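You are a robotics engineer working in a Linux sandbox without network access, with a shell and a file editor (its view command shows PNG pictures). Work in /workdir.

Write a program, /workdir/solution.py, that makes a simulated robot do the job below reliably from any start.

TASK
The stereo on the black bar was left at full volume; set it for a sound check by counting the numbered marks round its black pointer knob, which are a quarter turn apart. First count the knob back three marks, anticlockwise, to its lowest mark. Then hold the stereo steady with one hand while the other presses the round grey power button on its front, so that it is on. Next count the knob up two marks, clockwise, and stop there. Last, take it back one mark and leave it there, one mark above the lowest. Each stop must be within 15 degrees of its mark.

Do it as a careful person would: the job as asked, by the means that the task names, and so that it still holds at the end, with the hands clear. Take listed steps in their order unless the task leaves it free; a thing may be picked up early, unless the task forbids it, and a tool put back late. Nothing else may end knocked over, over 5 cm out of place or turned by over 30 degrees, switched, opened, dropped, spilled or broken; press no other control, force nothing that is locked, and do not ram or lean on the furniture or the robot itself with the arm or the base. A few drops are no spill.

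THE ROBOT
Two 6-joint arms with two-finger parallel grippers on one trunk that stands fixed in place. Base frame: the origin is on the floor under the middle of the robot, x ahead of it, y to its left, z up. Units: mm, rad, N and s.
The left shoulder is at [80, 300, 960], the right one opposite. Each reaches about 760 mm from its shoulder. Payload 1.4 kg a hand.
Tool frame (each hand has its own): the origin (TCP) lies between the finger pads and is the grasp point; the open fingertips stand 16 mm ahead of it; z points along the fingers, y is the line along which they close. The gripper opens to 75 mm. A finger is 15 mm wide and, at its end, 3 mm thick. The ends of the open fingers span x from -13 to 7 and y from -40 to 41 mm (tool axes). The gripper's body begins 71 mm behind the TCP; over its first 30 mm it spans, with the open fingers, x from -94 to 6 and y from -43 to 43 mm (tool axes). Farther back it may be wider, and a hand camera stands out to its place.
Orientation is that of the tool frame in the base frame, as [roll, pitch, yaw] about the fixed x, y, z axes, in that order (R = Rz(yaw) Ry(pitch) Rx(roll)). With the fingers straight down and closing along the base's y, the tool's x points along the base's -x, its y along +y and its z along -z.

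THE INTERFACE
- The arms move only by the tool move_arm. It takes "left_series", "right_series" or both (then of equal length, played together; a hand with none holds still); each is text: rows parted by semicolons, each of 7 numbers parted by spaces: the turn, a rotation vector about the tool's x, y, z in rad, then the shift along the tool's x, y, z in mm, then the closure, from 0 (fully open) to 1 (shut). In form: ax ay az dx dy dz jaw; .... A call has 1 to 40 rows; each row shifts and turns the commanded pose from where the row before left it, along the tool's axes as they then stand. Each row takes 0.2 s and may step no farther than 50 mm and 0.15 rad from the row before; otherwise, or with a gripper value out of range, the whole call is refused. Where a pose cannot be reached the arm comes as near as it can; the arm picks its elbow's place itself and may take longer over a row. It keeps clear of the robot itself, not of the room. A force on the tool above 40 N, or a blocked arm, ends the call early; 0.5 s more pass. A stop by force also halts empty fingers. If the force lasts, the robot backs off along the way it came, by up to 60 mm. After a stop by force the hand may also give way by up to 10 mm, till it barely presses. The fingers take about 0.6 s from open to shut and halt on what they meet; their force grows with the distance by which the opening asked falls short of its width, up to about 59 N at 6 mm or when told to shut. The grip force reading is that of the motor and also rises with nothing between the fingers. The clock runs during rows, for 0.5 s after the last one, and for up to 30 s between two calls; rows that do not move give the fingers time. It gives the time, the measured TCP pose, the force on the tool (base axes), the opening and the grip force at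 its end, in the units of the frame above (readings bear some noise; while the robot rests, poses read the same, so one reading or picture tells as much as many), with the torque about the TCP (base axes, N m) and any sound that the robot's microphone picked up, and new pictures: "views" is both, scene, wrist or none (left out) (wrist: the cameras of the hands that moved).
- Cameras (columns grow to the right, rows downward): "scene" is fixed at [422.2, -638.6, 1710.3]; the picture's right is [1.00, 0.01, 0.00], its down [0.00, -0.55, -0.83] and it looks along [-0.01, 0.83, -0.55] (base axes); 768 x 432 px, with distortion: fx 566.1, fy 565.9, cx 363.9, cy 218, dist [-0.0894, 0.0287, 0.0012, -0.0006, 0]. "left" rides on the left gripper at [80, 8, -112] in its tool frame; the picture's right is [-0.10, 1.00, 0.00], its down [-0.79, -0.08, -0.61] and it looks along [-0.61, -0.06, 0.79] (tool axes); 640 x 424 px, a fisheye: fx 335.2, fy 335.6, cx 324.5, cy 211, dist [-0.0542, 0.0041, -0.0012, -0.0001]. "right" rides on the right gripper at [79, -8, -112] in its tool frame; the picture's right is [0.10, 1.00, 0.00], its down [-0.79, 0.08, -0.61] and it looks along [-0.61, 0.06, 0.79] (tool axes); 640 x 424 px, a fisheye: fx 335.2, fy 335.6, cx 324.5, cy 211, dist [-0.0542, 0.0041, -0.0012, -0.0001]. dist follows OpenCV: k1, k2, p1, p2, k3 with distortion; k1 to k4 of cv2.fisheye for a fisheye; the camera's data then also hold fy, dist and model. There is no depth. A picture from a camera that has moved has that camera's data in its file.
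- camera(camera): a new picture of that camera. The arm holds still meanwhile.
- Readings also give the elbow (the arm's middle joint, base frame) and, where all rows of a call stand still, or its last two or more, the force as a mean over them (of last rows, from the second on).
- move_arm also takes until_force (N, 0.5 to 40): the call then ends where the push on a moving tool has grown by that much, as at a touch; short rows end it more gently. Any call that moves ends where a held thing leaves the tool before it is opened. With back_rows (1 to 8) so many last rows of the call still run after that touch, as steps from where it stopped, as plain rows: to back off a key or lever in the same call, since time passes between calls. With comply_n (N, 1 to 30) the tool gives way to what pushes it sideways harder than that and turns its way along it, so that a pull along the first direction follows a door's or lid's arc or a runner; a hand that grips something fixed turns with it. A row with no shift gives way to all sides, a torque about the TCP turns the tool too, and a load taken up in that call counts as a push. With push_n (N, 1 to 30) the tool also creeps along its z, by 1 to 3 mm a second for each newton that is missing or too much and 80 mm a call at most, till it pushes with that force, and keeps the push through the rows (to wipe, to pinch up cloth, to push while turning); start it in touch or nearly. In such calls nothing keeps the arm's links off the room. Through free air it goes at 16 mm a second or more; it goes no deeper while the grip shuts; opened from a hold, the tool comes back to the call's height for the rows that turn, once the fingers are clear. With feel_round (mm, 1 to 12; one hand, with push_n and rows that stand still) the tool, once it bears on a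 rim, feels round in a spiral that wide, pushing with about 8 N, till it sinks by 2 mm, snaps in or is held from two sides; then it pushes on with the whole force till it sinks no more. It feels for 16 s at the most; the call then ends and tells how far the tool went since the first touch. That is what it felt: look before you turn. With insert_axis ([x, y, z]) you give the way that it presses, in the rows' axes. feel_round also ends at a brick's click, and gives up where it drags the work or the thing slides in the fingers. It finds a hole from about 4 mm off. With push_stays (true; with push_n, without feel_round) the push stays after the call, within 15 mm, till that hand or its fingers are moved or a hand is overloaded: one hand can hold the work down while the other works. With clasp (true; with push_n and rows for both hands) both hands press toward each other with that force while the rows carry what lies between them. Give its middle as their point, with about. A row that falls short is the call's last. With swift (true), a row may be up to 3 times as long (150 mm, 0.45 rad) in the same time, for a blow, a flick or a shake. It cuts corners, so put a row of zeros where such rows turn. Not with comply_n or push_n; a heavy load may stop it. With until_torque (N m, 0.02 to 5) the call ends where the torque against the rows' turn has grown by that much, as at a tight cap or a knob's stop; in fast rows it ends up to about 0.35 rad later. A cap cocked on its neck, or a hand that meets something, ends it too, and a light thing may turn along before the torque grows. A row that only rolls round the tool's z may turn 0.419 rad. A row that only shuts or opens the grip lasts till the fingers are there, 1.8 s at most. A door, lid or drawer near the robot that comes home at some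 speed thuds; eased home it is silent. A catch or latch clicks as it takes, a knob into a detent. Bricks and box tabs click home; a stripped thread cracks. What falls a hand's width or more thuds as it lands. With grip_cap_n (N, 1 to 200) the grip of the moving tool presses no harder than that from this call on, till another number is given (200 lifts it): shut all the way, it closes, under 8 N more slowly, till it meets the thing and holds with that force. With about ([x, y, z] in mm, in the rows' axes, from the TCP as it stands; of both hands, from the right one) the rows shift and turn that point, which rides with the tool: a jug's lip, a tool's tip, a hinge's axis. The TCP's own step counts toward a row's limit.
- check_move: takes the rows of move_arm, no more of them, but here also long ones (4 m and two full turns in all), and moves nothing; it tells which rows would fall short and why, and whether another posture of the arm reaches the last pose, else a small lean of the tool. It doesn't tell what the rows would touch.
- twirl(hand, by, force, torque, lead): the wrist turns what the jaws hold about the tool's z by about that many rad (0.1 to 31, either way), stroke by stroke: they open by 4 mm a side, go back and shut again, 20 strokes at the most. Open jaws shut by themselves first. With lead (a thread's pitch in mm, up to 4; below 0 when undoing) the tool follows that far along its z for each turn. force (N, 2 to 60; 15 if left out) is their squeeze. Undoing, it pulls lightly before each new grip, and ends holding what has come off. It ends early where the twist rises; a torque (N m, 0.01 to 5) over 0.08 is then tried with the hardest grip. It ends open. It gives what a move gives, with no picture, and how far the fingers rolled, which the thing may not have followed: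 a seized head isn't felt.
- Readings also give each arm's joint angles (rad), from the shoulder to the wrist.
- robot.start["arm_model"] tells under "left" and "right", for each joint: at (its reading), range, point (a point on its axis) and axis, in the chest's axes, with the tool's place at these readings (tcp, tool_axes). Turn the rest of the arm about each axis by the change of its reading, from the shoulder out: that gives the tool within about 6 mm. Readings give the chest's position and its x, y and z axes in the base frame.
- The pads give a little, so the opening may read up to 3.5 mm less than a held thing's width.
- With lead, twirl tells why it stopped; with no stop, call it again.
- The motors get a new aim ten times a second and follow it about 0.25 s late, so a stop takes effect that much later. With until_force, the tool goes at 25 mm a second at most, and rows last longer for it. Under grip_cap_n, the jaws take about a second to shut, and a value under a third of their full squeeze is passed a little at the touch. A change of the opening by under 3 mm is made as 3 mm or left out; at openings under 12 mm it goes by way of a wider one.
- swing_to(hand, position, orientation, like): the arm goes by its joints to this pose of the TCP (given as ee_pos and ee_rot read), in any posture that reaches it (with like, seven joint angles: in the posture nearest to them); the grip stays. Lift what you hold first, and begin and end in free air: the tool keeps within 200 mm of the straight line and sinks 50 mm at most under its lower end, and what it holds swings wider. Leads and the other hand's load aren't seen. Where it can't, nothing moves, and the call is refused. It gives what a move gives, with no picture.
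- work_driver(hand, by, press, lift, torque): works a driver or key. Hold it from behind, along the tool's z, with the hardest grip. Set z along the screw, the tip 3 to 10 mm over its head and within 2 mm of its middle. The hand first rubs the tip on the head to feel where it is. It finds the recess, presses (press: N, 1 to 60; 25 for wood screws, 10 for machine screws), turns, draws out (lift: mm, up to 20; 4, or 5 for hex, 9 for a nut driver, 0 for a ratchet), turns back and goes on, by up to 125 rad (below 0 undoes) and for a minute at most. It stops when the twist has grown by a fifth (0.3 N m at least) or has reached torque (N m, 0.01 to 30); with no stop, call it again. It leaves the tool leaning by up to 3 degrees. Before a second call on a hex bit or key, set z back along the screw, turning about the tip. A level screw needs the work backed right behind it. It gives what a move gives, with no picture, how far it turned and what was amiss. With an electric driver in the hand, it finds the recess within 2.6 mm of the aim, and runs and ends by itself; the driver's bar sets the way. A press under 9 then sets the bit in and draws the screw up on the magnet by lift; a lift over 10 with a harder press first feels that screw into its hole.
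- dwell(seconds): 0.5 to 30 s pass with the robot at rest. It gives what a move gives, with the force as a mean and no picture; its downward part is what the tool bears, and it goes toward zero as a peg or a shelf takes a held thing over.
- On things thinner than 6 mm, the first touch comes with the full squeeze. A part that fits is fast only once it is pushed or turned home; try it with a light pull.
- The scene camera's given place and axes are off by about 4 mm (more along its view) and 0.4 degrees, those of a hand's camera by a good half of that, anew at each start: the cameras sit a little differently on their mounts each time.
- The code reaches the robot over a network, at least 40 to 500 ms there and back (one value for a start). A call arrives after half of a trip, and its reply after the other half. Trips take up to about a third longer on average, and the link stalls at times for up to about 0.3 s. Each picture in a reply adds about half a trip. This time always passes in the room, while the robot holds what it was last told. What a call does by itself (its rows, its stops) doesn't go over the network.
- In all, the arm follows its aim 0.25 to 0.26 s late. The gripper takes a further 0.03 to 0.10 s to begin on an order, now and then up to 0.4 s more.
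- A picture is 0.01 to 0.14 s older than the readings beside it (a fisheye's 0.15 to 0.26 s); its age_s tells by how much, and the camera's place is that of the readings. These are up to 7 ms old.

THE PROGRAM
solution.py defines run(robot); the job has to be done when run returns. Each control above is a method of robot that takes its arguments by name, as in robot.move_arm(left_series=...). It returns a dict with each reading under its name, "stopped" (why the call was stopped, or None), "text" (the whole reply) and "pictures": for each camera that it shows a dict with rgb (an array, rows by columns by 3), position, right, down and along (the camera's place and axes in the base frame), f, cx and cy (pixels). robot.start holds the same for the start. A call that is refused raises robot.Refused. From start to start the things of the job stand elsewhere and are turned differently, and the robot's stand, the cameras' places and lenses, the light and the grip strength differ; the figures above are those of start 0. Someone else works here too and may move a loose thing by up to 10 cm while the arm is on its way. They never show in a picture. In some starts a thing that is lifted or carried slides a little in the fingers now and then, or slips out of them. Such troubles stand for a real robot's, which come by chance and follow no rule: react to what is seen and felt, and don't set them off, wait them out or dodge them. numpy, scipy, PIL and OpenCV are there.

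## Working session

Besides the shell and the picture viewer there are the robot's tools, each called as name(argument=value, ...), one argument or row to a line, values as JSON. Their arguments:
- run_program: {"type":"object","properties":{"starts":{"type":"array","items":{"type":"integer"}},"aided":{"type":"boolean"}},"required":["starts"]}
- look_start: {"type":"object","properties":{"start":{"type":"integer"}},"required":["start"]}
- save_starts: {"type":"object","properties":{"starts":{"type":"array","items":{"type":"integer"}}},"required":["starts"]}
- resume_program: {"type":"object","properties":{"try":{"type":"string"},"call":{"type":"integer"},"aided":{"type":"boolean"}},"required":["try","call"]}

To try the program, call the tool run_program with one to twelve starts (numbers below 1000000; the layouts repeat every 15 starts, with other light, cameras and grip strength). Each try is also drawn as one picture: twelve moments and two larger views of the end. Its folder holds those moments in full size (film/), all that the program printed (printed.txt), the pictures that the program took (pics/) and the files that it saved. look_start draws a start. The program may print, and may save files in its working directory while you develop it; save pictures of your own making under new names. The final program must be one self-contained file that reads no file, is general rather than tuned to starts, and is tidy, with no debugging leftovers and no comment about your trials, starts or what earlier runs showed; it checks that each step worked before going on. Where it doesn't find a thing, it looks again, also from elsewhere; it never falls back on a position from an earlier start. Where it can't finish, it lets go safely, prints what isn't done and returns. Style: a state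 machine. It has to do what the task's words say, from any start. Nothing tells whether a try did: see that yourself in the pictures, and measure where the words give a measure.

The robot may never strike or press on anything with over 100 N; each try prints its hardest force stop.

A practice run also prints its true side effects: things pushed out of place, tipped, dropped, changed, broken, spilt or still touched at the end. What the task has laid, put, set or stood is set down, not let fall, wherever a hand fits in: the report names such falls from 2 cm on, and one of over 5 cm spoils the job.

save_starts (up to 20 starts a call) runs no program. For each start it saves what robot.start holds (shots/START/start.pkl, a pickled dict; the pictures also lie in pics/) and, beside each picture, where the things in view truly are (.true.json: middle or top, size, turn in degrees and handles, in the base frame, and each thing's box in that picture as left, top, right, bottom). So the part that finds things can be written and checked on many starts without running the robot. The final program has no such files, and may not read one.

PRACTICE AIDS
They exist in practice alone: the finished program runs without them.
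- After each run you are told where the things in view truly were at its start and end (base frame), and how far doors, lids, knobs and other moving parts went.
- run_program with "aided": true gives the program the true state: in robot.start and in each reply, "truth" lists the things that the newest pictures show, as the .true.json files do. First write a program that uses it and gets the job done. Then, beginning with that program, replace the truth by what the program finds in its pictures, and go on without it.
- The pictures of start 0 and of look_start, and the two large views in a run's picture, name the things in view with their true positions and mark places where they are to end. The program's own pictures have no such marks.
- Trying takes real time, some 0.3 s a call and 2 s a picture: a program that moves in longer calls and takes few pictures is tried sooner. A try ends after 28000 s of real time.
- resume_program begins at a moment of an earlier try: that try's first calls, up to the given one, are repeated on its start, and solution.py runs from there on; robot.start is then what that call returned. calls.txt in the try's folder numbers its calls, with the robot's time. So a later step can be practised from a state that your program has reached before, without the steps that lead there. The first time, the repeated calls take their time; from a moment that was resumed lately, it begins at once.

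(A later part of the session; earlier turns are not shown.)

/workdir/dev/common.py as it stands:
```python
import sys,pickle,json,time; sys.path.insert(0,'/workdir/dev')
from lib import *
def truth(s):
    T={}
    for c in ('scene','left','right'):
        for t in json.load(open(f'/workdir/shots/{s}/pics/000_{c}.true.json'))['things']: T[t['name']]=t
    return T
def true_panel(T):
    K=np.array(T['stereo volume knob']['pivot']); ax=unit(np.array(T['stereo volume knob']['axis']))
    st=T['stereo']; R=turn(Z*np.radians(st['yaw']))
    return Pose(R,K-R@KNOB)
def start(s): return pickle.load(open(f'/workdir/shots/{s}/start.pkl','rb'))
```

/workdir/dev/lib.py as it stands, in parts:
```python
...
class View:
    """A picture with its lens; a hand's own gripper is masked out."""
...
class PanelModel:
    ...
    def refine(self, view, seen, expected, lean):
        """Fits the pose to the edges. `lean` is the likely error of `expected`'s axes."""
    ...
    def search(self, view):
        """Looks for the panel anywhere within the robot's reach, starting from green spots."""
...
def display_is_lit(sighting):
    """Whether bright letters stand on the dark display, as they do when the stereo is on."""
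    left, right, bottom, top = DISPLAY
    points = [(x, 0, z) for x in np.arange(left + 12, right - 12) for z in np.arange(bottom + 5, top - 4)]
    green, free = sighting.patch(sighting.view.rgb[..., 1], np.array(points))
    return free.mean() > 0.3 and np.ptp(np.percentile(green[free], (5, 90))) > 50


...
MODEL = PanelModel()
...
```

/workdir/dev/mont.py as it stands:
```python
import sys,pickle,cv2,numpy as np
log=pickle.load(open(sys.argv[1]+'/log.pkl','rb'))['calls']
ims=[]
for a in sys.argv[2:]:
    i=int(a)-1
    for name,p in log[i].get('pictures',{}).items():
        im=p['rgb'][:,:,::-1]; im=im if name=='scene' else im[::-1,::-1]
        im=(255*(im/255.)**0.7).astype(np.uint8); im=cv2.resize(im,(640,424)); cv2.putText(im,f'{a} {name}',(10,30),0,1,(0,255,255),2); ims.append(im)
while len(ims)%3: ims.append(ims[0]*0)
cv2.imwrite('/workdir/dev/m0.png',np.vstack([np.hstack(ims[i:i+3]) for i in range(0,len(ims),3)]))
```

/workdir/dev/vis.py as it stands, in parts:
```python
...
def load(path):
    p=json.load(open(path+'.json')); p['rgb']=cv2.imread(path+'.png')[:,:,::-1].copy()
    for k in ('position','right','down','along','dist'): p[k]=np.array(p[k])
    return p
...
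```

View /workdir/runs/011_start100/film.png

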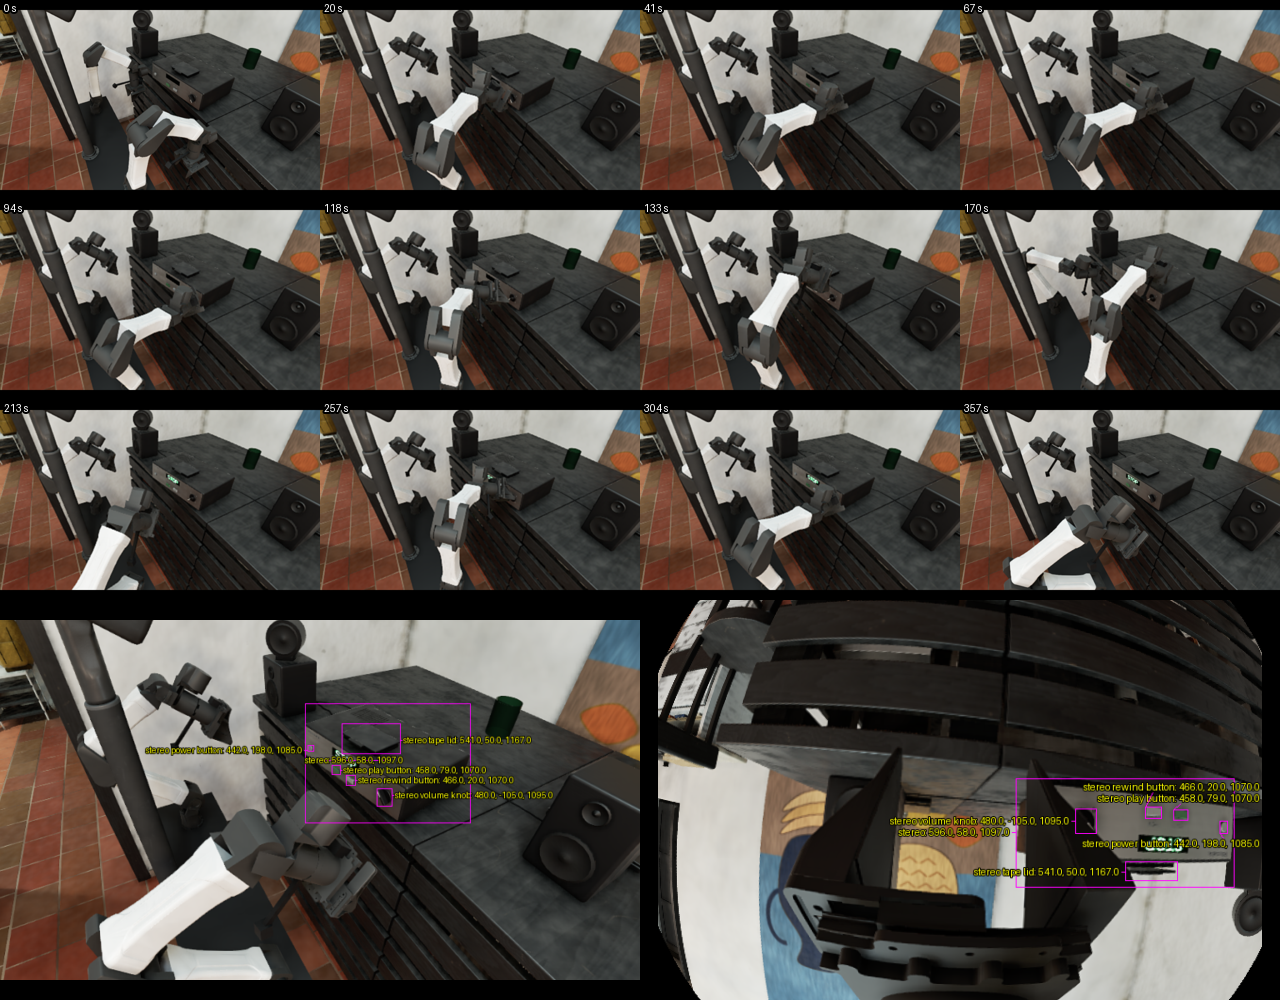

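run_program(
  starts=[101,102,103,104,105,106,107,108,109,110,111,112],
)

```text
start 101: the program ran to its end; ended at 391 s after 204 calls; force stops 0; side effects: none; picture: runs/012_start101/film.png
truly, at the start (base frame, mm): stereo volume knob middle [491.0, -260.0, 1095.0], turned to 270.0 degrees (shut 0.0, open 270.0); stereo middle [691.0, -261.0, 1097.0], turned -137.0 degrees; stereo power button middle [716.0, -54.0, 1085.0], slid to -0.0 (shut 0.0, open 3.0); stereo rewind button middle [585.0, -177.0, 1070.0], slid to -0.0 (shut 0.0, open 3.0); stereo play button middle [628.0, -136.0, 1070.0], slid to -0.0 (shut 0.0, open 3.0)
truly, at the end (base frame, mm): stereo volume knob middle [491.0, -260.0, 1095.0], turned to 90.5 degrees (shut 0.0, open 270.0); stereo middle [691.0, -261.0, 1097.0], turned -137.0 degrees; stereo power button middle [716.0, -54.0, 1085.0], slid to -0.0 (shut 0.0, open 3.0); stereo rewind button middle [584.0, -177.0, 1070.0], slid to -0.0 (shut 0.0, open 3.0); stereo play button middle [628.0, -136.0, 1070.0], slid to -0.0 (shut 0.0, open 3.0); stereo tape lid middle [653.0, -220.0, 1167.0], turned to -0.0 degrees (shut 0.0, open 100.0)
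truly, parts that move: stereo volume knob turns from 0 (shut) to 270 (open) degrees: 270 at the start, 2.4 to 270 on the way, 90.5 at the end; stereo power button slides from 0 (shut) to 3 (open) mm: -0 at the start, -0 to 1.3 on the way, -0 at the end; stereo rewind button slides from 0 (shut) to 3 (open) mm: -0 at the start, -0 to -0 on the way, -0 at the end; stereo play button slides from 0 (shut) to 3 (open) mm: -0 at the start, -0 to -0 on the way, -0 at the end; stereo tape lid turns from 0 (shut) to 100 (open) degrees: -0 at the start, -0 to -0 on the way, -0 at the end

start 102: the program ran to its end; ended at 351 s after 189 calls; force stops 0; side effects: none; picture: runs/012_start102/film.png
truly, at the start (base frame, mm): stereo volume knob middle [517.0, -196.0, 1095.0], turned to 270.0 degrees (shut 0.0, open 270.0); stereo middle [669.0, -66.0, 1097.0], turned -96.0 degrees; stereo power button middle [553.0, 107.0, 1085.0], slid to -0.0 (shut 0.0, open 3.0); loudspeaker middle [470.0, 400.0, 1135.0], turned -90.0 degrees; round speaker middle [460.0, 400.0, 1305.0], turned -40.0 degrees; stereo play button middle [540.0, -12.0, 1070.0], slid to -0.0 (shut 0.0, open 3.0); stereo rewind button middle [534.0, -72.0, 1070.0], slid to -0.0 (shut 0.0, open 3.0); speaker lead middle [714.0, 251.0, 1039.0]
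truly, at the end (base frame, mm): stereo volume knob middle [517.0, -196.0, 1095.0], turned to 90.7 degrees (shut 0.0, open 270.0); stereo middle [669.0, -66.0, 1097.0], turned -96.0 degrees; stereo power button middle [553.0, 107.0, 1085.0], slid to -0.0 (shut 0.0, open 3.0); loudspeaker middle [470.0, 400.0, 1135.0], turned -90.0 degrees; round speaker middle [460.0, 400.0, 1305.0], turned -40.0 degrees; stereo play button middle [540.0, -12.0, 1070.0], slid to -0.0 (shut 0.0, open 3.0)
truly, parts that move: stereo volume knob turns from 0 (shut) to 270 (open) degrees: 270 at the start, 2.2 to 270 on the way, 90.7 at the end; stereo power button slides from 0 (shut) to 3 (open) mm: -0 at the start, -0 to 3 on the way, -0 at the end; stereo play button slides from 0 (shut) to 3 (open) mm: -0 at the start, -0 to -0 on the way, -0 at the end; stereo rewind button slides from 0 (shut) to 3 (open) mm: -0 at the start, -0 to -0 on the way, -0 at the end; stereo tape lid turns from 0 (shut) to 100 (open) degrees: -0 at the start, -0 to -0 on the way, -0 at the end

start 103: the program ran to its end; ended at 334 s after 192 calls; force stops 0; side effects: none; picture: runs/012_start103/film.png
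truly, at the start (base frame, mm): stereo volume knob middle [473.0, -173.0, 1095.0], turned to 270.0 degrees (shut 0.0, open 270.0); stereo middle [606.0, -24.0, 1097.0], turned -88.0 degrees; stereo power button middle [467.0, 131.0, 1085.0], slid to -0.0 (shut 0.0, open 3.0); stereo rewind button middle [473.0, -48.0, 1070.0], slid to -0.0 (shut 0.0, open 3.0); stereo play button middle [471.0, 12.0, 1070.0], slid to -0.0 (shut 0.0, open 3.0); loudspeaker middle [570.0, 450.0, 1135.0], turned -90.0 degrees; stereo cord middle [689.0, 451.0, 1042.0]
truly, at the end (base frame, mm): stereo volume knob middle [473.0, -173.0, 1095.0], turned to 90.8 degrees (shut 0.0, open 270.0); stereo middle [606.0, -24.0, 1097.0], turned -88.0 degrees; stereo power button middle [467.0, 131.0, 1085.0], slid to -0.0 (shut 0.0, open 3.0); stereo rewind button middle [473.0, -48.0, 1070.0], slid to -0.0 (shut 0.0, open 3.0); loudspeaker middle [570.0, 450.0, 1135.0], turned -90.0 degrees; stereo play button middle [471.0, 12.0, 1070.0], slid to -0.0 (shut 0.0, open 3.0); round speaker middle [560.0, 450.0, 1305.0], turned -40.0 degrees; stereo tape lid middle [551.0, -26.0, 1167.0], turned to -0.0 degrees (shut 0.0, open 100.0)
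truly, parts that move: stereo volume knob turns from 0 (shut) to 270 (open) degrees: 270 at the start, 2.1 to 270 on the way, 90.8 at the end; stereo power button slides from 0 (shut) to 3 (open) mm: -0 at the start, -0 to 1.4 on the way, -0 at the end; stereo rewind button slides from 0 (shut) to 3 (open) mm: -0 at the start, -0 to -0 on the way, -0 at the end; stereo play button slides from 0 (shut) to 3 (open) mm: -0 at the start, -0 to -0 on the way, -0 at the end; stereo tape lid turns from 0 (shut) to 100 (open) degrees: -0 at the start, -0 to -0 on the way, -0 at the end

start 104: the program ran to its end; ended at 357 s after 202 calls; force stops 0; side effects: none; picture: runs/012_start104/film.png
truly, at the start (base frame, mm): stereo volume knob middle [529.0, -310.0, 1095.0], turned to 270.0 degrees (shut 0.0, open 270.0); stereo middle [651.0, -152.0, 1097.0], turned -84.0 degrees; stereo power button middle [502.0, -7.0, 1085.0], slid to -0.0 (shut 0.0, open 3.0); stereo rewind button middle [520.0, -186.0, 1070.0], slid to -0.0 (shut 0.0, open 3.0); stereo play button middle [514.0, -126.0, 1070.0], slid to -0.0 (shut 0.0, open 3.0); loudspeaker middle [620.0, 350.0, 1135.0], turned -90.0 degrees; stereo tape lid middle [596.0, -158.0, 1167.0], turned to -0.0 degrees (shut 0.0, open 100.0)
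truly, at the end (base frame, mm): stereo volume knob middle [529.0, -310.0, 1095.0], turned to 90.6 degrees (shut 0.0, open 270.0); stereo middle [651.0, -152.0, 1097.0], turned -84.0 degrees; stereo power button middle [502.0, -7.0, 1085.0], slid to -0.0 (shut 0.0, open 3.0); stereo rewind button middle [520.0, -186.0, 1070.0], slid to -0.0 (shut 0.0, open 3.0); stereo play button middle [514.0, -126.0, 1070.0], slid to -0.0 (shut 0.0, open 3.0); loudspeaker middle [620.0, 350.0, 1135.0], turned -90.0 degrees; stereo tape lid middle [596.0, -158.0, 1167.0], turned to -0.0 degrees (shut 0.0, open 100.0); round speaker middle [610.0, 350.0, 1305.0], turned -40.0 degrees
truly, parts that move: stereo volume knob turns from 0 (shut) to 270 (open) degrees: 270 at the start, 1.3 to 270 on the way, 90.6 at the end; stereo power button slides from 0 (shut) to 3 (open) mm: -0 at the start, -0 to 1.8 on the way, -0 at the end; stereo rewind button slides from 0 (shut) to 3 (open) mm: -0 at the start, -0 to -0 on the way, -0 at the end; stereo play button slides from 0 (shut) to 3 (open) mm: -0 at the start, -0 to -0 on the way, -0 at the end; stereo tape lid turns from 0 (shut) to 100 (open) degrees: -0 at the start, -0 to -0 on the way, -0 at the end

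start 105: the program ran to its end; ended at 350 s after 197 calls; force stops 0; side effects: none; picture: runs/012_start105/film.png
truly, at the start (base frame, mm): stereo volume knob middle [637.0, 9.0, 1095.0], turned to 270.0 degrees (shut 0.0, open 270.0); stereo middle [627.0, 209.0, 1097.0], turned -44.0 degrees; stereo power button middle [419.0, 222.0, 1085.0], slid to -0.0 (shut 0.0, open 3.0); stereo play button middle [506.0, 139.0, 1070.0], slid to -0.0 (shut 0.0, open 3.0); loudspeaker middle [262.0, 544.0, 1135.0], turned -45.0 degrees; stereo rewind button middle [549.0, 98.0, 1070.0], slid to -0.0 (shut 0.0, open 3.0); stereo cord middle [346.0, 622.0, 1042.0]; stereo tape lid middle [589.0, 168.0, 1167.0], turned to -0.0 degrees (shut 0.0, open 100.0); speaker lead middle [508.0, 573.0, 1039.0]; round speaker middle [255.0, 537.0, 1305.0], turned 5.0 degrees
truly, at the end (base frame, mm): stereo volume knob middle [637.0, 9.0, 1095.0], turned to 91.6 degrees (shut 0.0, open 270.0); stereo middle [627.0, 209.0, 1097.0], turned -44.0 degrees; stereo power button middle [419.0, 222.0, 1085.0], slid to -0.0 (shut 0.0, open 3.0); loudspeaker middle [262.0, 544.0, 1135.0], turned -45.0 degrees; round speaker middle [255.0, 537.0, 1305.0], turned 5.0 degrees; stereo play button middle [506.0, 139.0, 1070.0], slid to -0.0 (shut 0.0, open 3.0); stereo cord middle [346.0, 622.0, 1042.0]; stereo rewind button middle [549.0, 98.0, 1070.0], slid to -0.0 (shut 0.0, open 3.0); stereo tape lid middle [589.0, 168.0, 1167.0], turned to -0.0 degrees (shut 0.0, open 100.0); speaker lead middle [508.0, 573.0, 1039.0]
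truly, parts that move: stereo volume knob turns from 0 (shut) to 270 (open) degrees: 270 at the start, 2.5 to 270 on the way, 91.6 at the end; stereo power button slides from 0 (shut) to 3 (open) mm: -0 at the start, -0 to 1.8 on the way, -0 at the end; stereo play button slides from 0 (shut) to 3 (open) mm: -0 at the start, -0 to -0 on the way, -0 at the end; stereo rewind button slides from 0 (shut) to 3 (open) mm: -0 at the start, -0 to -0 on the way, -0 at the end; stereo tape lid turns from 0 (shut) to 100 (open) degrees: -0 at the start, -0 to -0 on the way, -0 at the end

start 106: the program ran to its end; ended at 369 s after 220 calls; force stops 0; side effects: none; picture: runs/012_start106/film.png
truly, at the start (base frame, mm): stereo volume knob middle [657.0, -76.0, 1095.0], turned to 270.0 degrees (shut 0.0, open 270.0); stereo middle [775.0, 86.0, 1097.0], turned -83.0 degrees; stereo power button middle [622.0, 227.0, 1085.0], slid to -0.0 (shut 0.0, open 3.0); stereo play button middle [637.0, 108.0, 1070.0], slid to -0.0 (shut 0.0, open 3.0); stereo rewind button middle [645.0, 49.0, 1070.0], slid to -0.0 (shut 0.0, open 3.0)
truly, at the end (base frame, mm): stereo volume knob middle [657.0, -76.0, 1095.0], turned to 90.0 degrees (shut 0.0, open 270.0); stereo middle [775.0, 86.0, 1097.0], turned -83.0 degrees; stereo power button middle [622.0, 227.0, 1085.0], slid to -0.0 (shut 0.0, open 3.0)
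truly, parts that move: stereo volume knob turns from 0 (shut) to 270 (open) degrees: 270 at the start, 1.5 to 270 on the way, 90 at the end; stereo power button slides from 0 (shut) to 3 (open) mm: -0 at the start, -0 to 1.5 on the way, -0 at the end; stereo play button slides from 0 (shut) to 3 (open) mm: -0 at the start, -0 to -0 on the way, -0 at the end; stereo rewind button slides from 0 (shut) to 3 (open) mm: -0 at the start, -0 to -0 on the way, -0 at the end; stereo tape lid turns from 0 (shut) to 100 (open) degrees: -0 at the start, -0 to -0 on the way, -0 at the end

start 107: the program ran to its end; ended at 353 s after 190 calls; force stops 0; side effects: none; picture: runs/012_start107/film.png
truly, at the start (base frame, mm): stereo volume knob middle [546.0, -206.0, 1094.0], turned to 270.0 degrees (shut 0.0, open 270.0); stereo middle [682.0, -59.0, 1097.0], turned -89.0 degrees; stereo power button middle [546.0, 98.0, 1080.0], slid to -0.0 (shut 0.0, open 3.0); stereo rewind button middle [549.0, -82.0, 1067.0], slid to -0.0 (shut 0.0, open 3.0); stereo play button middle [548.0, -22.0, 1066.0], slid to -0.0 (shut 0.0, open 3.0); loudspeaker middle [670.0, 500.0, 1135.0], turned -90.0 degrees; stereo tape lid middle [625.0, -59.0, 1165.0], turned to -0.0 degrees (shut 0.0, open 100.0)
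truly, at the end (base frame, mm): stereo volume knob middle [546.0, -206.0, 1094.0], turned to 90.1 degrees (shut 0.0, open 270.0); stereo middle [681.0, -59.0, 1097.0], turned -89.0 degrees; stereo power button middle [546.0, 99.0, 1080.0], slid to -0.0 (shut 0.0, open 3.0); stereo rewind button middle [549.0, -82.0, 1067.0], slid to -0.0 (shut 0.0, open 3.0); stereo play button middle [548.0, -22.0, 1066.0], slid to -0.0 (shut 0.0, open 3.0)
truly, parts that move: stereo volume knob turns from 0 (shut) to 270 (open) degrees: 270 at the start, 0.9 to 270 on the way, 90.1 at the end; stereo power button slides from 0 (shut) to 3 (open) mm: -0 at the start, -0 to 1.8 on the way, -0 at the end; stereo rewind button slides from 0 (shut) to 3 (open) mm: -0 at the start, -0 to -0 on the way, -0 at the end; stereo play button slides from 0 (shut) to 3 (open) mm: -0 at the start, -0 to -0 on the way, -0 at the end; stereo tape lid turns from 0 (shut) to 100 (open) degrees: -0 at the start, -0 to -0 on the way, -0 at the end

start 108: the program ran to its end; ended at 345 s after 222 calls; force stops 0; side effects: none; picture: runs/012_start108/film.png
truly, at the start (base frame, mm): stereo volume knob middle [624.0, -262.0, 1095.0], turned to 270.0 degrees (shut 0.0, open 270.0); stereo middle [754.0, -110.0, 1097.0], turned -87.0 degrees; stereo power button middle [612.0, 43.0, 1085.0], slid to -0.0 (shut 0.0, open 3.0); stereo rewind button middle [621.0, -137.0, 1070.0], slid to -0.0 (shut 0.0, open 3.0); stereo play button middle [618.0, -77.0, 1070.0], slid to -0.0 (shut 0.0, open 3.0); loudspeaker middle [720.0, 450.0, 1135.0], turned -90.0 degrees
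truly, at the end (base frame, mm): stereo volume knob middle [624.0, -262.0, 1095.0], turned to 1.9 degrees (shut 0.0, open 270.0); stereo middle [754.0, -110.0, 1097.0], turned -87.0 degrees; stereo power button middle [612.0, 43.0, 1085.0], slid to -0.0 (shut 0.0, open 3.0); stereo rewind button middle [621.0, -137.0, 1070.0], slid to -0.0 (shut 0.0, open 3.0)
truly, parts that move: stereo volume knob turns from 0 (shut) to 270 (open) degrees: 270 at the start, 1.9 to 270 on the way, 1.9 at the end; stereo power button slides from 0 (shut) to 3 (open) mm: -0 at the start, -0 to -0 on the way, -0 at the end; stereo rewind button slides from 0 (shut) to 3 (open) mm: -0 at the start, -0 to -0 on the way, -0 at the end; stereo play button slides from 0 (shut) to 3 (open) mm: -0 at the start, -0 to -0 on the way, -0 at the end; stereo tape lid turns from 0 (shut) to 100 (open) degrees: -0 at the start, -0 to -0 on the way, -0 at the end
Trouble while holding the stereo steady: the hand doesn't bear on the stereo's top
Trouble while holding the stereo steady: the hand doesn't bear on the stereo's top
Trouble while holding the stereo steady: the hand doesn't bear on the stereo's top
Trouble while holding the stereo steady: the hand doesn't bear on the stereo's top
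Trouble while holding the stereo steady: the hand doesn't bear on the stereo's top
Trouble while holding the stereo steady: the hand doesn't bear on the stereo's top
Not done: holding the stereo steady; switching the stereo on; counting the knob up two marks; taking the knob back one mark; checking the result with the hands clear.

start 109: the program ran to its end; ended at 421 s after 200 calls; force stops 0; side effects: none; picture: runs/012_start109/film.png
truly, at the start (base frame, mm): stereo volume knob middle [621.0, -126.0, 1095.0], turned to 270.0 degrees (shut 0.0, open 270.0); stereo middle [741.0, 34.0, 1097.0], turned -83.0 degrees; stereo power button middle [589.0, 177.0, 1085.0], slid to -0.0 (shut 0.0, open 3.0); stereo play button middle [603.0, 58.0, 1070.0], slid to -0.0 (shut 0.0, open 3.0); stereo rewind button middle [611.0, -2.0, 1070.0], slid to -0.0 (shut 0.0, open 3.0); loudspeaker middle [670.0, 500.0, 1135.0], turned -90.0 degrees
truly, at the end (base frame, mm): stereo volume knob middle [621.0, -126.0, 1095.0], turned to 3.0 degrees (shut 0.0, open 270.0); stereo middle [741.0, 34.0, 1097.0], turned -83.0 degrees; stereo power button middle [589.0, 177.0, 1085.0], slid to -0.0 (shut 0.0, open 3.0)
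truly, parts that move: stereo volume knob turns from 0 (shut) to 270 (open) degrees: 270 at the start, 3 to 270 on the way, 3 at the end; stereo power button slides from 0 (shut) to 3 (open) mm: -0 at the start, -0 to 1.7 on the way, -0 at the end; stereo play button slides from 0 (shut) to 3 (open) mm: -0 at the start, -0 to -0 on the way, -0 at the end; stereo rewind button slides from 0 (shut) to 3 (open) mm: -0 at the start, -0 to -0 on the way, -0 at the end; stereo tape lid turns from 0 (shut) to 100 (open) degrees: -0 at the start, -0 to -0 on the way, -0 at the end
Trouble while counting the knob up two marks: the right hand's camera doesn't find the stereo's front
Trouble while counting the knob up two marks: the right hand's camera doesn't find the stereo's front
Trouble while counting the knob up two marks: the right hand's camera doesn't find the stereo's front
Trouble while counting the knob up two marks: the right hand's camera doesn't find the stereo's front
Trouble while counting the knob up two marks: the right hand's camera doesn't find the stereo's front
Trouble while counting the knob up two marks: the right hand's camera doesn't find the stereo's front
Not done: counting the knob up two marks; taking the knob back one mark; checking the result with the hands clear.

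start 110: the program ran to its end; ended at 503 s after 273 calls; force stops 0; side effects: none; picture: runs/012_start110/film.png
truly, at the start (base frame, mm): stereo volume knob middle [563.0, -249.0, 1095.0], turned to 270.0 degrees (shut 0.0, open 270.0); stereo middle [714.0, -118.0, 1097.0], turned -95.0 degrees; stereo power button middle [596.0, 54.0, 1085.0], slid to -0.0 (shut 0.0, open 3.0); stereo rewind button middle [579.0, -125.0, 1070.0], slid to -0.0 (shut 0.0, open 3.0); stereo play button middle [585.0, -66.0, 1070.0], slid to -0.0 (shut 0.0, open 3.0); loudspeaker middle [670.0, 400.0, 1135.0], turned -90.0 degrees; stereo tape lid middle [659.0, -113.0, 1167.0], turned to -0.0 degrees (shut 0.0, open 100.0); stereo cord middle [810.0, 375.0, 1043.0]
truly, at the end (base frame, mm): stereo volume knob middle [563.0, -249.0, 1095.0], turned to 90.4 degrees (shut 0.0, open 270.0); stereo middle [714.0, -118.0, 1097.0], turned -95.0 degrees; stereo power button middle [596.0, 54.0, 1085.0], slid to -0.0 (shut 0.0, open 3.0); stereo rewind button middle [579.0, -125.0, 1070.0], slid to -0.0 (shut 0.0, open 3.0); stereo play button middle [584.0, -66.0, 1070.0], slid to -0.0 (shut 0.0, open 3.0)
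truly, parts that move: stereo volume knob turns from 0 (shut) to 270 (open) degrees: 270 at the start, 2.1 to 270 on the way, 90.4 at the end; stereo power button slides from 0 (shut) to 3 (open) mm: -0 at the start, -0 to 1.4 on the way, -0 at the end; stereo rewind button slides from 0 (shut) to 3 (open) mm: -0 at the start, -0 to -0 on the way, -0 at the end; stereo play button slides from 0 (shut) to 3 (open) mm: -0 at the start, -0 to -0 on the way, -0 at the end; stereo tape lid turns from 0 (shut) to 100 (open) degrees: -0 at the start, -0 to -0 on the way, -0 at the end
Trouble while holding the stereo steady: the hand doesn't bear on the stereo's top
Trouble while holding the stereo steady: the hand doesn't bear on the stereo's top
Trouble while holding the stereo steady: the hand doesn't bear on the stereo's top

start 111: the program ran to its end; ended at 405 s after 209 calls; force stops 0; side effects: none; picture: runs/012_start111/film.png
truly, at the start (base frame, mm): stereo volume knob middle [523.0, -126.0, 1095.0], turned to 270.0 degrees (shut 0.0, open 270.0); stereo middle [722.0, -142.0, 1097.0], turned -141.0 degrees; stereo power button middle [763.0, 62.0, 1085.0], slid to -0.0 (shut 0.0, open 3.0); loudspeaker middle [424.0, -636.0, 1152.0], turned -135.0 degrees; speaker lead middle [597.0, -552.0, 1039.0]; stereo rewind button middle [623.0, -50.0, 1070.0], slid to -0.0 (shut 0.0, open 3.0); taped carton middle [389.0, -601.0, 750.0], turned -45.0 degrees
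truly, at the end (base frame, mm): stereo volume knob middle [523.0, -126.0, 1095.0], turned to 90.2 degrees (shut 0.0, open 270.0); stereo middle [722.0, -142.0, 1097.0], turned -141.0 degrees; stereo power button middle [763.0, 62.0, 1085.0], slid to -0.0 (shut 0.0, open 3.0); loudspeaker middle [424.0, -636.0, 1152.0], turned -135.0 degrees
truly, parts that move: stereo volume knob turns from 0 (shut) to 270 (open) degrees: 270 at the start, 2 to 270 on the way, 90.2 at the end; stereo power button slides from 0 (shut) to 3 (open) mm: -0 at the start, -0 to 1.4 on the way, -0 at the end; stereo rewind button slides from 0 (shut) to 3 (open) mm: -0 at the start, -0 to -0 on the way, -0 at the end; stereo play button slides from 0 (shut) to 3 (open) mm: -0 at the start, -0 to -0 on the way, -0 at the end; stereo tape lid turns from 0 (shut) to 100 (open) degrees: -0 at the start, -0 to -0 on the way, -0 at the end

start 112: the program ran to its end; ended at 328 s after 194 calls; force stops 0; side effects: none; picture: runs/012_start112/film.png
truly, at the start (base frame, mm): stereo volume knob middle [483.0, -106.0, 1095.0], turned to 270.0 degrees (shut 0.0, open 270.0); stereo middle [629.0, 31.0, 1097.0], turned -93.0 degrees; stereo power button middle [504.0, 198.0, 1085.0], slid to -0.0 (shut 0.0, open 3.0); loudspeaker middle [470.0, 500.0, 1135.0], turned -90.0 degrees; stereo play button middle [498.0, 78.0, 1070.0], slid to -0.0 (shut 0.0, open 3.0); stereo rewind button middle [494.0, 18.0, 1070.0], slid to -0.0 (shut 0.0, open 3.0); round speaker middle [460.0, 500.0, 1305.0], turned -40.0 degrees; stereo tape lid middle [574.0, 34.0, 1167.0], turned to -0.0 degrees (shut 0.0, open 100.0); speaker lead middle [712.0, 358.0, 1039.0]; loudspeaker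 middle [649.0, -550.0, 1152.0], turned -90.0 degrees
truly, at the end (base frame, mm): stereo volume knob middle [483.0, -106.0, 1095.0], turned to 89.4 degrees (shut 0.0, open 270.0); stereo middle [629.0, 31.0, 1097.0], turned -93.0 degrees; stereo power button middle [504.0, 198.0, 1085.0], slid to -0.0 (shut 0.0, open 3.0); loudspeaker middle [470.0, 500.0, 1135.0], turned -90.0 degrees; stereo play button middle [498.0, 78.0, 1070.0], slid to -0.0 (shut 0.0, open 3.0); round speaker middle [460.0, 500.0, 1305.0], turned -40.0 degrees; stereo rewind button middle [494.0, 18.0, 1070.0], slid to -0.0 (shut 0.0, open 3.0); stereo tape lid middle [574.0, 34.0, 1167.0], turned to -0.0 degrees (shut 0.0, open 100.0)
truly, parts that move: stereo volume knob turns from 0 (shut) to 270 (open) degrees: 270 at the start, 2.9 to 270 on the way, 89.4 at the end; stereo power button slides from 0 (shut) to 3 (open) mm: -0 at the start, -0 to 2.2 on the way, -0 at the end; stereo play button slides from 0 (shut) to 3 (open) mm: -0 at the start, -0 to -0 on the way, -0 at the end; stereo rewind button slides from 0 (shut) to 3 (open) mm: -0 at the start, -0 to -0 on the way, -0 at the end; stereo tape lid turns from 0 (shut) to 100 (open) degrees: -0 at the start, -0 to -0 on the way, -0 at the end
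```

```bash
cd /workdir/dev && cat > n1.py <<'EOF'
import sys,pickle,numpy as np
np.set_printoptions(suppress=True,precision=1,linewidth=200)
for run in sys.argv[1:]:
    L=pickle.load(open(f'{run}/log.pkl','rb')); N=L['notes']; log=L['calls']; print(run)
    for n in N:
        if n[1]=='arrive': tilt=n[3]; P=n[6]
        if n[1]=='push' and n[3][2]<0:
            r=log[n[0]]; h=n[2]
            print('  ',n[0],'hold',h,'tilt',round(tilt),'F',n[4],'then',np.array(r[h+'_wrist_force'])@P[0],'before',np.array(log[n[0]-2][h+'_wrist_force'])@P[0],'tip',n[5])
        if n[1]=='push' and n[3][1]>0 and n[6]: print('  ',n[0],'click at',n[3][1],'F',n[4],'tip',n[5])
EOF
python n1.py ../runs/012_start1*
```

```text
../runs/012_start101
   88 hold right tilt 25 F [ 1.4  0.  11.2] then [ 0.8 -1.  11.2] before [-3.4  1.8  3.7] tip [152.3  72.3  49.5]
   112 click at 4.0 F [-2.2  1.6  1.5] tip [-158.9   -4.7  -11.2]
../runs/012_start102
   77 hold right tilt 25 F [ 0.7  2.  12.9] then [ 0.8  0.6 12.4] before [-0.7  5.7  3.8] tip [147.5  72.1  52.4]
   98 click at 2.0 F [-1.9 -7.  -3.2] tip [-161.4   -7.4  -12. ]
../runs/012_start103
   82 hold right tilt 25 F [ 0.4 -0.9 10.8] then [ 1.4  0.3 12.8] before [-0.7  2.2  1.7] tip [146.3  69.2  55. ]
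   105 click at 2.0 F [-2.  -4.1 -3. ] tip [-160.2   -7.4  -13.2]
../runs/012_start104
   90 hold right tilt 25 F [ 1.3  0.3 10.1] then [ 0.4 -1.5 11.2] before [1.3 6.6 4.2] tip [150.3  67.2  45. ]
   110 click at 4.0 F [-1.5 -5.2 -0.8] tip [-161.5   -6.4  -13.1]
../runs/012_start105
   85 hold left tilt 35 F [ 0.4  1.2 11.7] then [ 0.5 -0.5 13. ] before [3.2 2.1 4.8] tip [-151.    71.2   53.3]
   108 click at 4.0 F [ 0.2 -9.1 -2.5] tip [-159.3   -6.4   -7.8]
../runs/012_start106
   92 hold right tilt 0 F [-0.4  3.3 12.5] then [-0.5  3.1 12.5] before [-3.6 13.   5.2] tip [148.9  29.7  52.4]
   115 click at 4.0 F [-0.5 -6.  -1.5] tip [-161.2   -6.4   -9.9]
../runs/012_start107
   85 hold right tilt 25 F [ 0.8 -4.   7.7] then [ 0.5 -2.  10.4] before [-1.8 11.   7.7] tip [147.8  52.   55.4]
   104 click at 4.0 F [-1.8 -6.3 -2.3] tip [-160.9   -6.3  -13. ]
../runs/012_start108
   92 hold right tilt 10 F [-0.3 -1.4 10.6] then [-1.2 -3.   9.2] before [-0.7  3.3  1.8] tip [145.3  49.3  38.9]
   115 hold right tilt 10 F [-0.8 -2.  11. ] then [-0.1 -2.8  9.7] before [0.4 6.  2.8] tip [144.8  45.6  38.9]
   140 hold right tilt 10 F [ 0.3 -3.1  8.9] then [-0.3 -1.1 11.1] before [-0.2  3.8  3.3] tip [146.7  47.9  38.3]
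   164 hold right tilt 10 F [-0.8 -1.6  9.7] then [ 0.4 -1.9 11. ] before [-0.1  8.1  3.7] tip [146.6  46.8  39.4]
   189 hold right tilt 10 F [-0.4 -0.4  9.7] then [ 0.1 -2.5  9.7] before [1.2 5.  2.7] tip [143.7  47.9  39.3]
   213 hold right tilt 10 F [-1.2 -0.2 11.5] then [ 0.8 -1.3 10.4] before [0.2 2.6 2. ] tip [143.1  47.6  39.6]
../runs/012_start109
   91 hold right tilt 5 F [ 0.1 -4.2  9.1] then [-0.7 -2.4 10.6] before [-1.  -0.7 -2. ] tip [157.   50.6  46.8]
../runs/012_start110
   91 hold right tilt 15 F [ 1.  -2.6  8.4] then [ 0.9 -3.7  9.6] before [-0.8  4.1  3.9] tip [149.2  68.6  39.4]
   115 hold right tilt 15 F [ 1.2 -0.7 10.5] then [ 0.6 -2.2 10. ] before [-0.7  5.2  4.2] tip [148.8  66.   39.6]
   141 hold right tilt 15 F [-1.3 -0.9 10.1] then [ 0.7 -0.3 11.2] before [-2.2  4.8  3.3] tip [151.   67.7  39.7]
   164 hold right tilt 15 F [ 2.5 -4.5  7.9] then [ 1.9 -2.4  9.1] before [-3.   8.1  5.1] tip [148.9  67.1  40. ]
   184 click at 4.0 F [ 2.2 -1.5  1.3] tip [-160.1   -6.2  -15.9]
../runs/012_start111
   88 hold right tilt 25 F [ 2.2 -1.8  9.6] then [ 2.8 -0.  10.4] before [-4.6  1.8  4.8] tip [146.3  68.1  51.1]
   112 click at 4.0 F [  3.7 -12.4  -2. ] tip [-159.9   -4.8  -18.1]
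../runs/012_start112
   78 hold right tilt 25 F [ 0.5 -0.4 10.8] then [ 1.4 -1.8  9.1] before [-1.7  4.1  3.5] tip [151.3  69.3  51.1]
   100 click at 2.0 F [-0.9 -6.6 -4. ] tip [-161.6   -7.6  -14.9]
```

```bash
cd /workdir/dev && cat > n2.py <<'EOF'
import sys,pickle,numpy as np
np.set_printoptions(suppress=True,precision=1,linewidth=200)
L=pickle.load(open(f'{sys.argv[1]}/log.pkl','rb')); N=L['notes']; a,b=int(sys.argv[2]),int(sys.argv[3])
for n in N:
    if not a<=n[0]<=b: continue
    if n[1]=='glance': print(n[0],'glance',n[2],n[3],'jump %.1f mm %.1f deg'%(n[4][0],np.degrees(n[4][1])),n[5][1])
    elif n[1]=='arrive': print(n[0],'arrive',n[2],round(n[3]),round(n[4],2))
    else: print(*n)
EOF
python n2.py ../runs/012_start109 0 16;python n2.py ../runs/012_start109 105 160
```

```text
5 arrive right 25 1.0
7 glance right (154, 0.97) jump 21.8 mm 3.5 deg [131.2 -73.7 -10.5]
10 glance right (183, 0.96) jump 5.1 mm 0.2 deg [145.6 -89.9   0.8]
13 glance right (155, 0.92) jump 3.5 mm 0.4 deg [143.9 -44.8   6. ]
13 pointer 135.0 134.94644141610587
15 glance right (88, 0.97) jump 3.9 mm 1.0 deg [146.2 -45.4  -0.6]
106 glance left (123, 0.86) jump 0.9 mm 0.1 deg [-159.1  -28.8   -8.3]
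110 push left [0. 0. 0.] [-1.9 -5.2 -2.5] [-161.3   -7.7  -12.1] None
113 glance left (130, 0.87) jump 2.1 mm 0.4 deg [-161.6  -39.3   -5.8]
120 push right [0. 0. 0.] [ 0.3 -2.1 -3.7] [152.6  50.5  63.8] None
130 arrive right 25 1.0
132 glance right None jump 0.1 mm 0.0 deg [144.8 -89.   -2.1]
133 glance right None jump 0.2 mm 0.1 deg [144.8 -88.9  -1.9]
143 arrive right 7 1.0
145 glance right None jump 0.4 mm 0.0 deg [144.6 -86.2  -1.2]
146 glance right None jump 0.2 mm 0.0 deg [144.6 -86.2  -1.4]
154 arrive right 30 1.0
156 glance right None jump 0.7 mm 0.1 deg [144.2 -85.8   2.1]
157 glance right None jump 0.0 mm 0.0 deg [144.2 -85.8   2.1]
```

```bash
cd /workdir/dev && python mont.py ../runs/012_start109 7 129 130 132 145 156 && cp m0.png m1.png && python n2.py ../runs/012_start108 76 95; python - <<'EOF'
import pickle,cv2,numpy as np,glob
fs=sorted(glob.glob('/workdir/runs/012_start108/film/*')); print(fs)
EOF
```

```text
77 arrive right 10 1.0
79 glance right (170, 0.94) jump 18.8 mm 6.9 deg [140.2 -77.8  72.1]
82 glance right (142, 0.95) jump 4.0 mm 0.8 deg [151.2 -83.2  85.1]
86 glance right None jump 0.5 mm 0.0 deg [150.7  35.5  89.1]
92 push right [ -0.  -0. -12.] [-0.3 -1.4 10.6] [145.3  49.3  38.9] None
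94 push right [0. 0. 0.] [ 0.1 -0.8 -2.6] [150.4  52.2  54. ] None
['/workdir/runs/012_start108/film/00_0s.png', '/workdir/runs/012_start108/film/01_19s.png', '/workdir/runs/012_start108/film/02_45s.png', '/workdir/runs/012_start108/film/03_66s.png', '/workdir/runs/012_start108/film/04_95s.png', '/workdir/runs/012_start108/film/05_122s.png', '/workdir/runs/012_start108/film/06_146s.png', '/workdir/runs/012_start108/film/07_179s.png', '/workdir/runs/012_start108/film/08_221s.png', '/workdir/runs/012_start108/film/09_245s.png', '/workdir/runs/012_start108/film/10_303s.png', '/workdir/runs/012_start108/film/11_345s.png']
```

View /workdir/dev/m1.png

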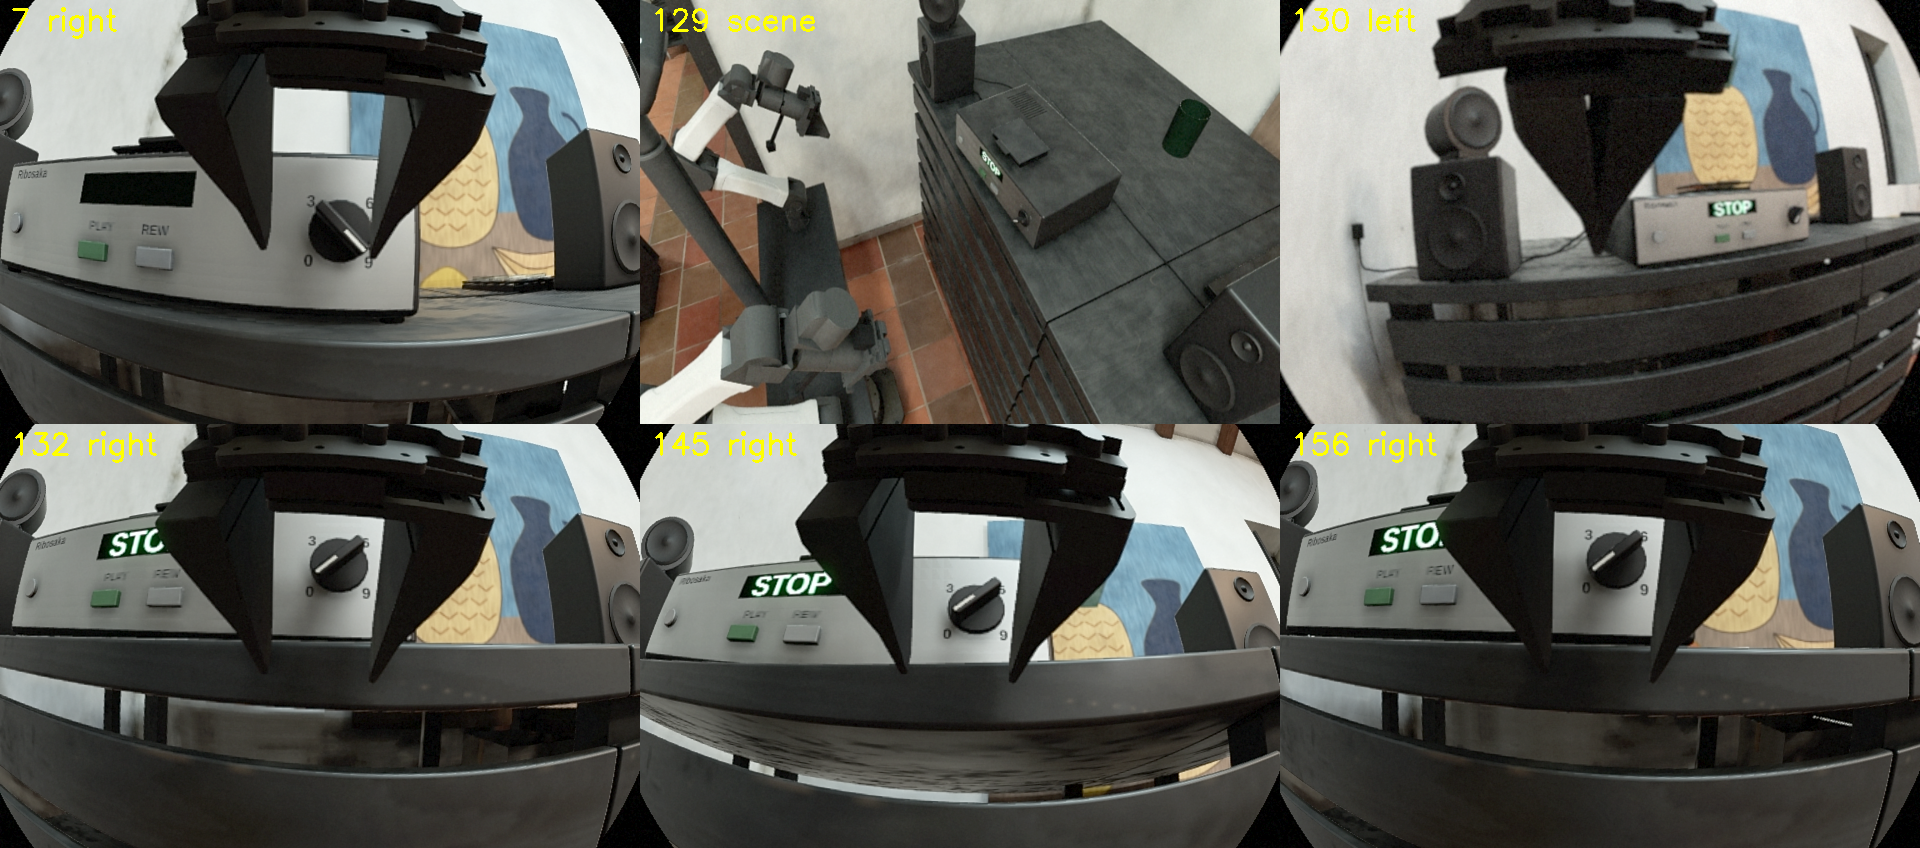

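```bash
cd /workdir/dev && cat > collect.py <<'EOF'
# gathers all scene pictures of full runs
import pickle,glob,os
S=pickle.load(open('scenes.pkl','rb')) if os.path.exists('scenes.pkl') else {}
for run in sorted(glob.glob('../runs/0*')):
    k=os.path.basename(run)
    if k in S or k<'009' or not os.path.exists(run+'/log.pkl'): continue
    try: L=pickle.load(open(run+'/log.pkl','rb'))
    except Exception: continue
    S[k]=[(i+1,r['pictures']['scene']) for i,r in enumerate(L['calls']) if 'scene' in r.get('pictures',{})]
pickle.dump(S,open('scenes.pkl','wb'))
EOF
python collect.py; cat > t28.py <<'EOF'
from common import *
np.set_printoptions(suppress=True,precision=1,linewidth=200)
from multiprocessing import Pool
S=pickle.load(open('scenes.pkl','rb'))
def f(k):
    out=k; first=None
    for i,p in [S[k][0]]+S[k][-2:]:
        v=View(p); g=MODEL.search(v)
        if first is None: first=g; out+=f' first {g.matches} {g.share:.2f}'; continue
        t=MODEL.refine(v,first.seen,first.seen,np.radians([1,1.5,10]))
        out+=f' | {i} lit {int(display_is_lit(t))} search '+(f'{g.matches} {g.share:.2f} {g.seen.p-first.seen.p}' if g else 'NONE')+f' refine {t.matches} {t.share:.2f} {t.good}'
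    return out
with Pool(4) as P: print('\n'.join(P.map(f,list(S))))
EOF
nproc; time python t28.py
```

```text
2
009_start4 first 204 0.94 | 94 lit 1 search NONE refine 118 0.54 False | 112 lit 1 search 151 0.69 [0.  0.4 1.4] refine 152 0.70 True
010_start16 first 208 0.95 | 5 lit 0 search 208 0.95 [0. 0. 0.] refine 207 0.95 True | 60 lit 1 search 181 0.83 [-4.1 -1.1  2.3] refine 181 0.83 True
010_start21 first 205 0.94 | 5 lit 0 search 205 0.94 [0. 0. 0.] refine 205 0.94 True | 65 lit 1 search 185 0.85 [-0.7 -1.2  1.7] refine 185 0.85 True
012_start101 first 203 0.93 | 130 lit 1 search 176 0.81 [0.2 0.1 0.1] refine 176 0.81 True | 204 lit 1 search 181 0.83 [0.2 0.1 0.3] refine 181 0.83 True
012_start102 first 189 0.87 | 187 lit 1 search NONE refine 150 0.69 True | 188 lit 1 search NONE refine 147 0.67 True
012_start103 first 201 0.92 | 123 lit 1 search 183 0.84 [-0.1 -0.1 -0.5] refine 183 0.84 True | 192 lit 1 search 178 0.82 [-0.2 -0.1 -0.6] refine 178 0.82 True
012_start104 first 205 0.94 | 129 lit 1 search 179 0.82 [0.1 0.  0.4] refine 179 0.82 True | 202 lit 1 search 171 0.78 [-0.1  0.   0.1] refine 171 0.78 True
012_start105 first 206 0.94 | 195 lit 1 search NONE refine 169 0.78 True | 196 lit 1 search NONE refine 172 0.79 True
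012_start106 first 204 0.94 | 218 lit 1 search NONE refine 181 0.83 True | 219 lit 1 search NONE refine 181 0.83 True
012_start107 first 208 0.95 | 122 lit 1 search 169 0.78 [0.1 0.2 1.8] refine 169 0.78 True | 190 lit 1 search 182 0.83 [-0.1  0.3  1.1] refine 182 0.83 True
012_start108 first 204 0.94 | 173 lit 0 search 213 0.98 [ 0.1 -0.1  0.9] refine 213 0.98 True | 198 lit 0 search 213 0.98 [ 0.1 -0.1  1. ] refine 213 0.98 True
012_start109 first 207 0.95 | 188 lit 1 search NONE refine 170 0.78 True | 189 lit 1 search NONE refine 175 0.80 True
012_start110 first 206 0.94 | 271 lit 1 search NONE refine 178 0.82 True | 272 lit 1 search NONE refine 176 0.81 True
012_start111 first 194 0.89 | 133 lit 1 search 162 0.74 [0.1 0.1 0.6] refine 162 0.74 True | 209 lit 1 search 171 0.78 [0.1 0.1 1. ] refine 171 0.78 True
012_start112 first 175 0.80 | 116 lit 1 search 134 0.61 [-0.3  0.7  4.8] refine 134 0.61 True | 194 lit 1 search 141 0.65 [-0.2  0.5  2.7] refine 141 0.65 True
real	0m21.920s
user	0m39.623s
sys	0m1.640s
```

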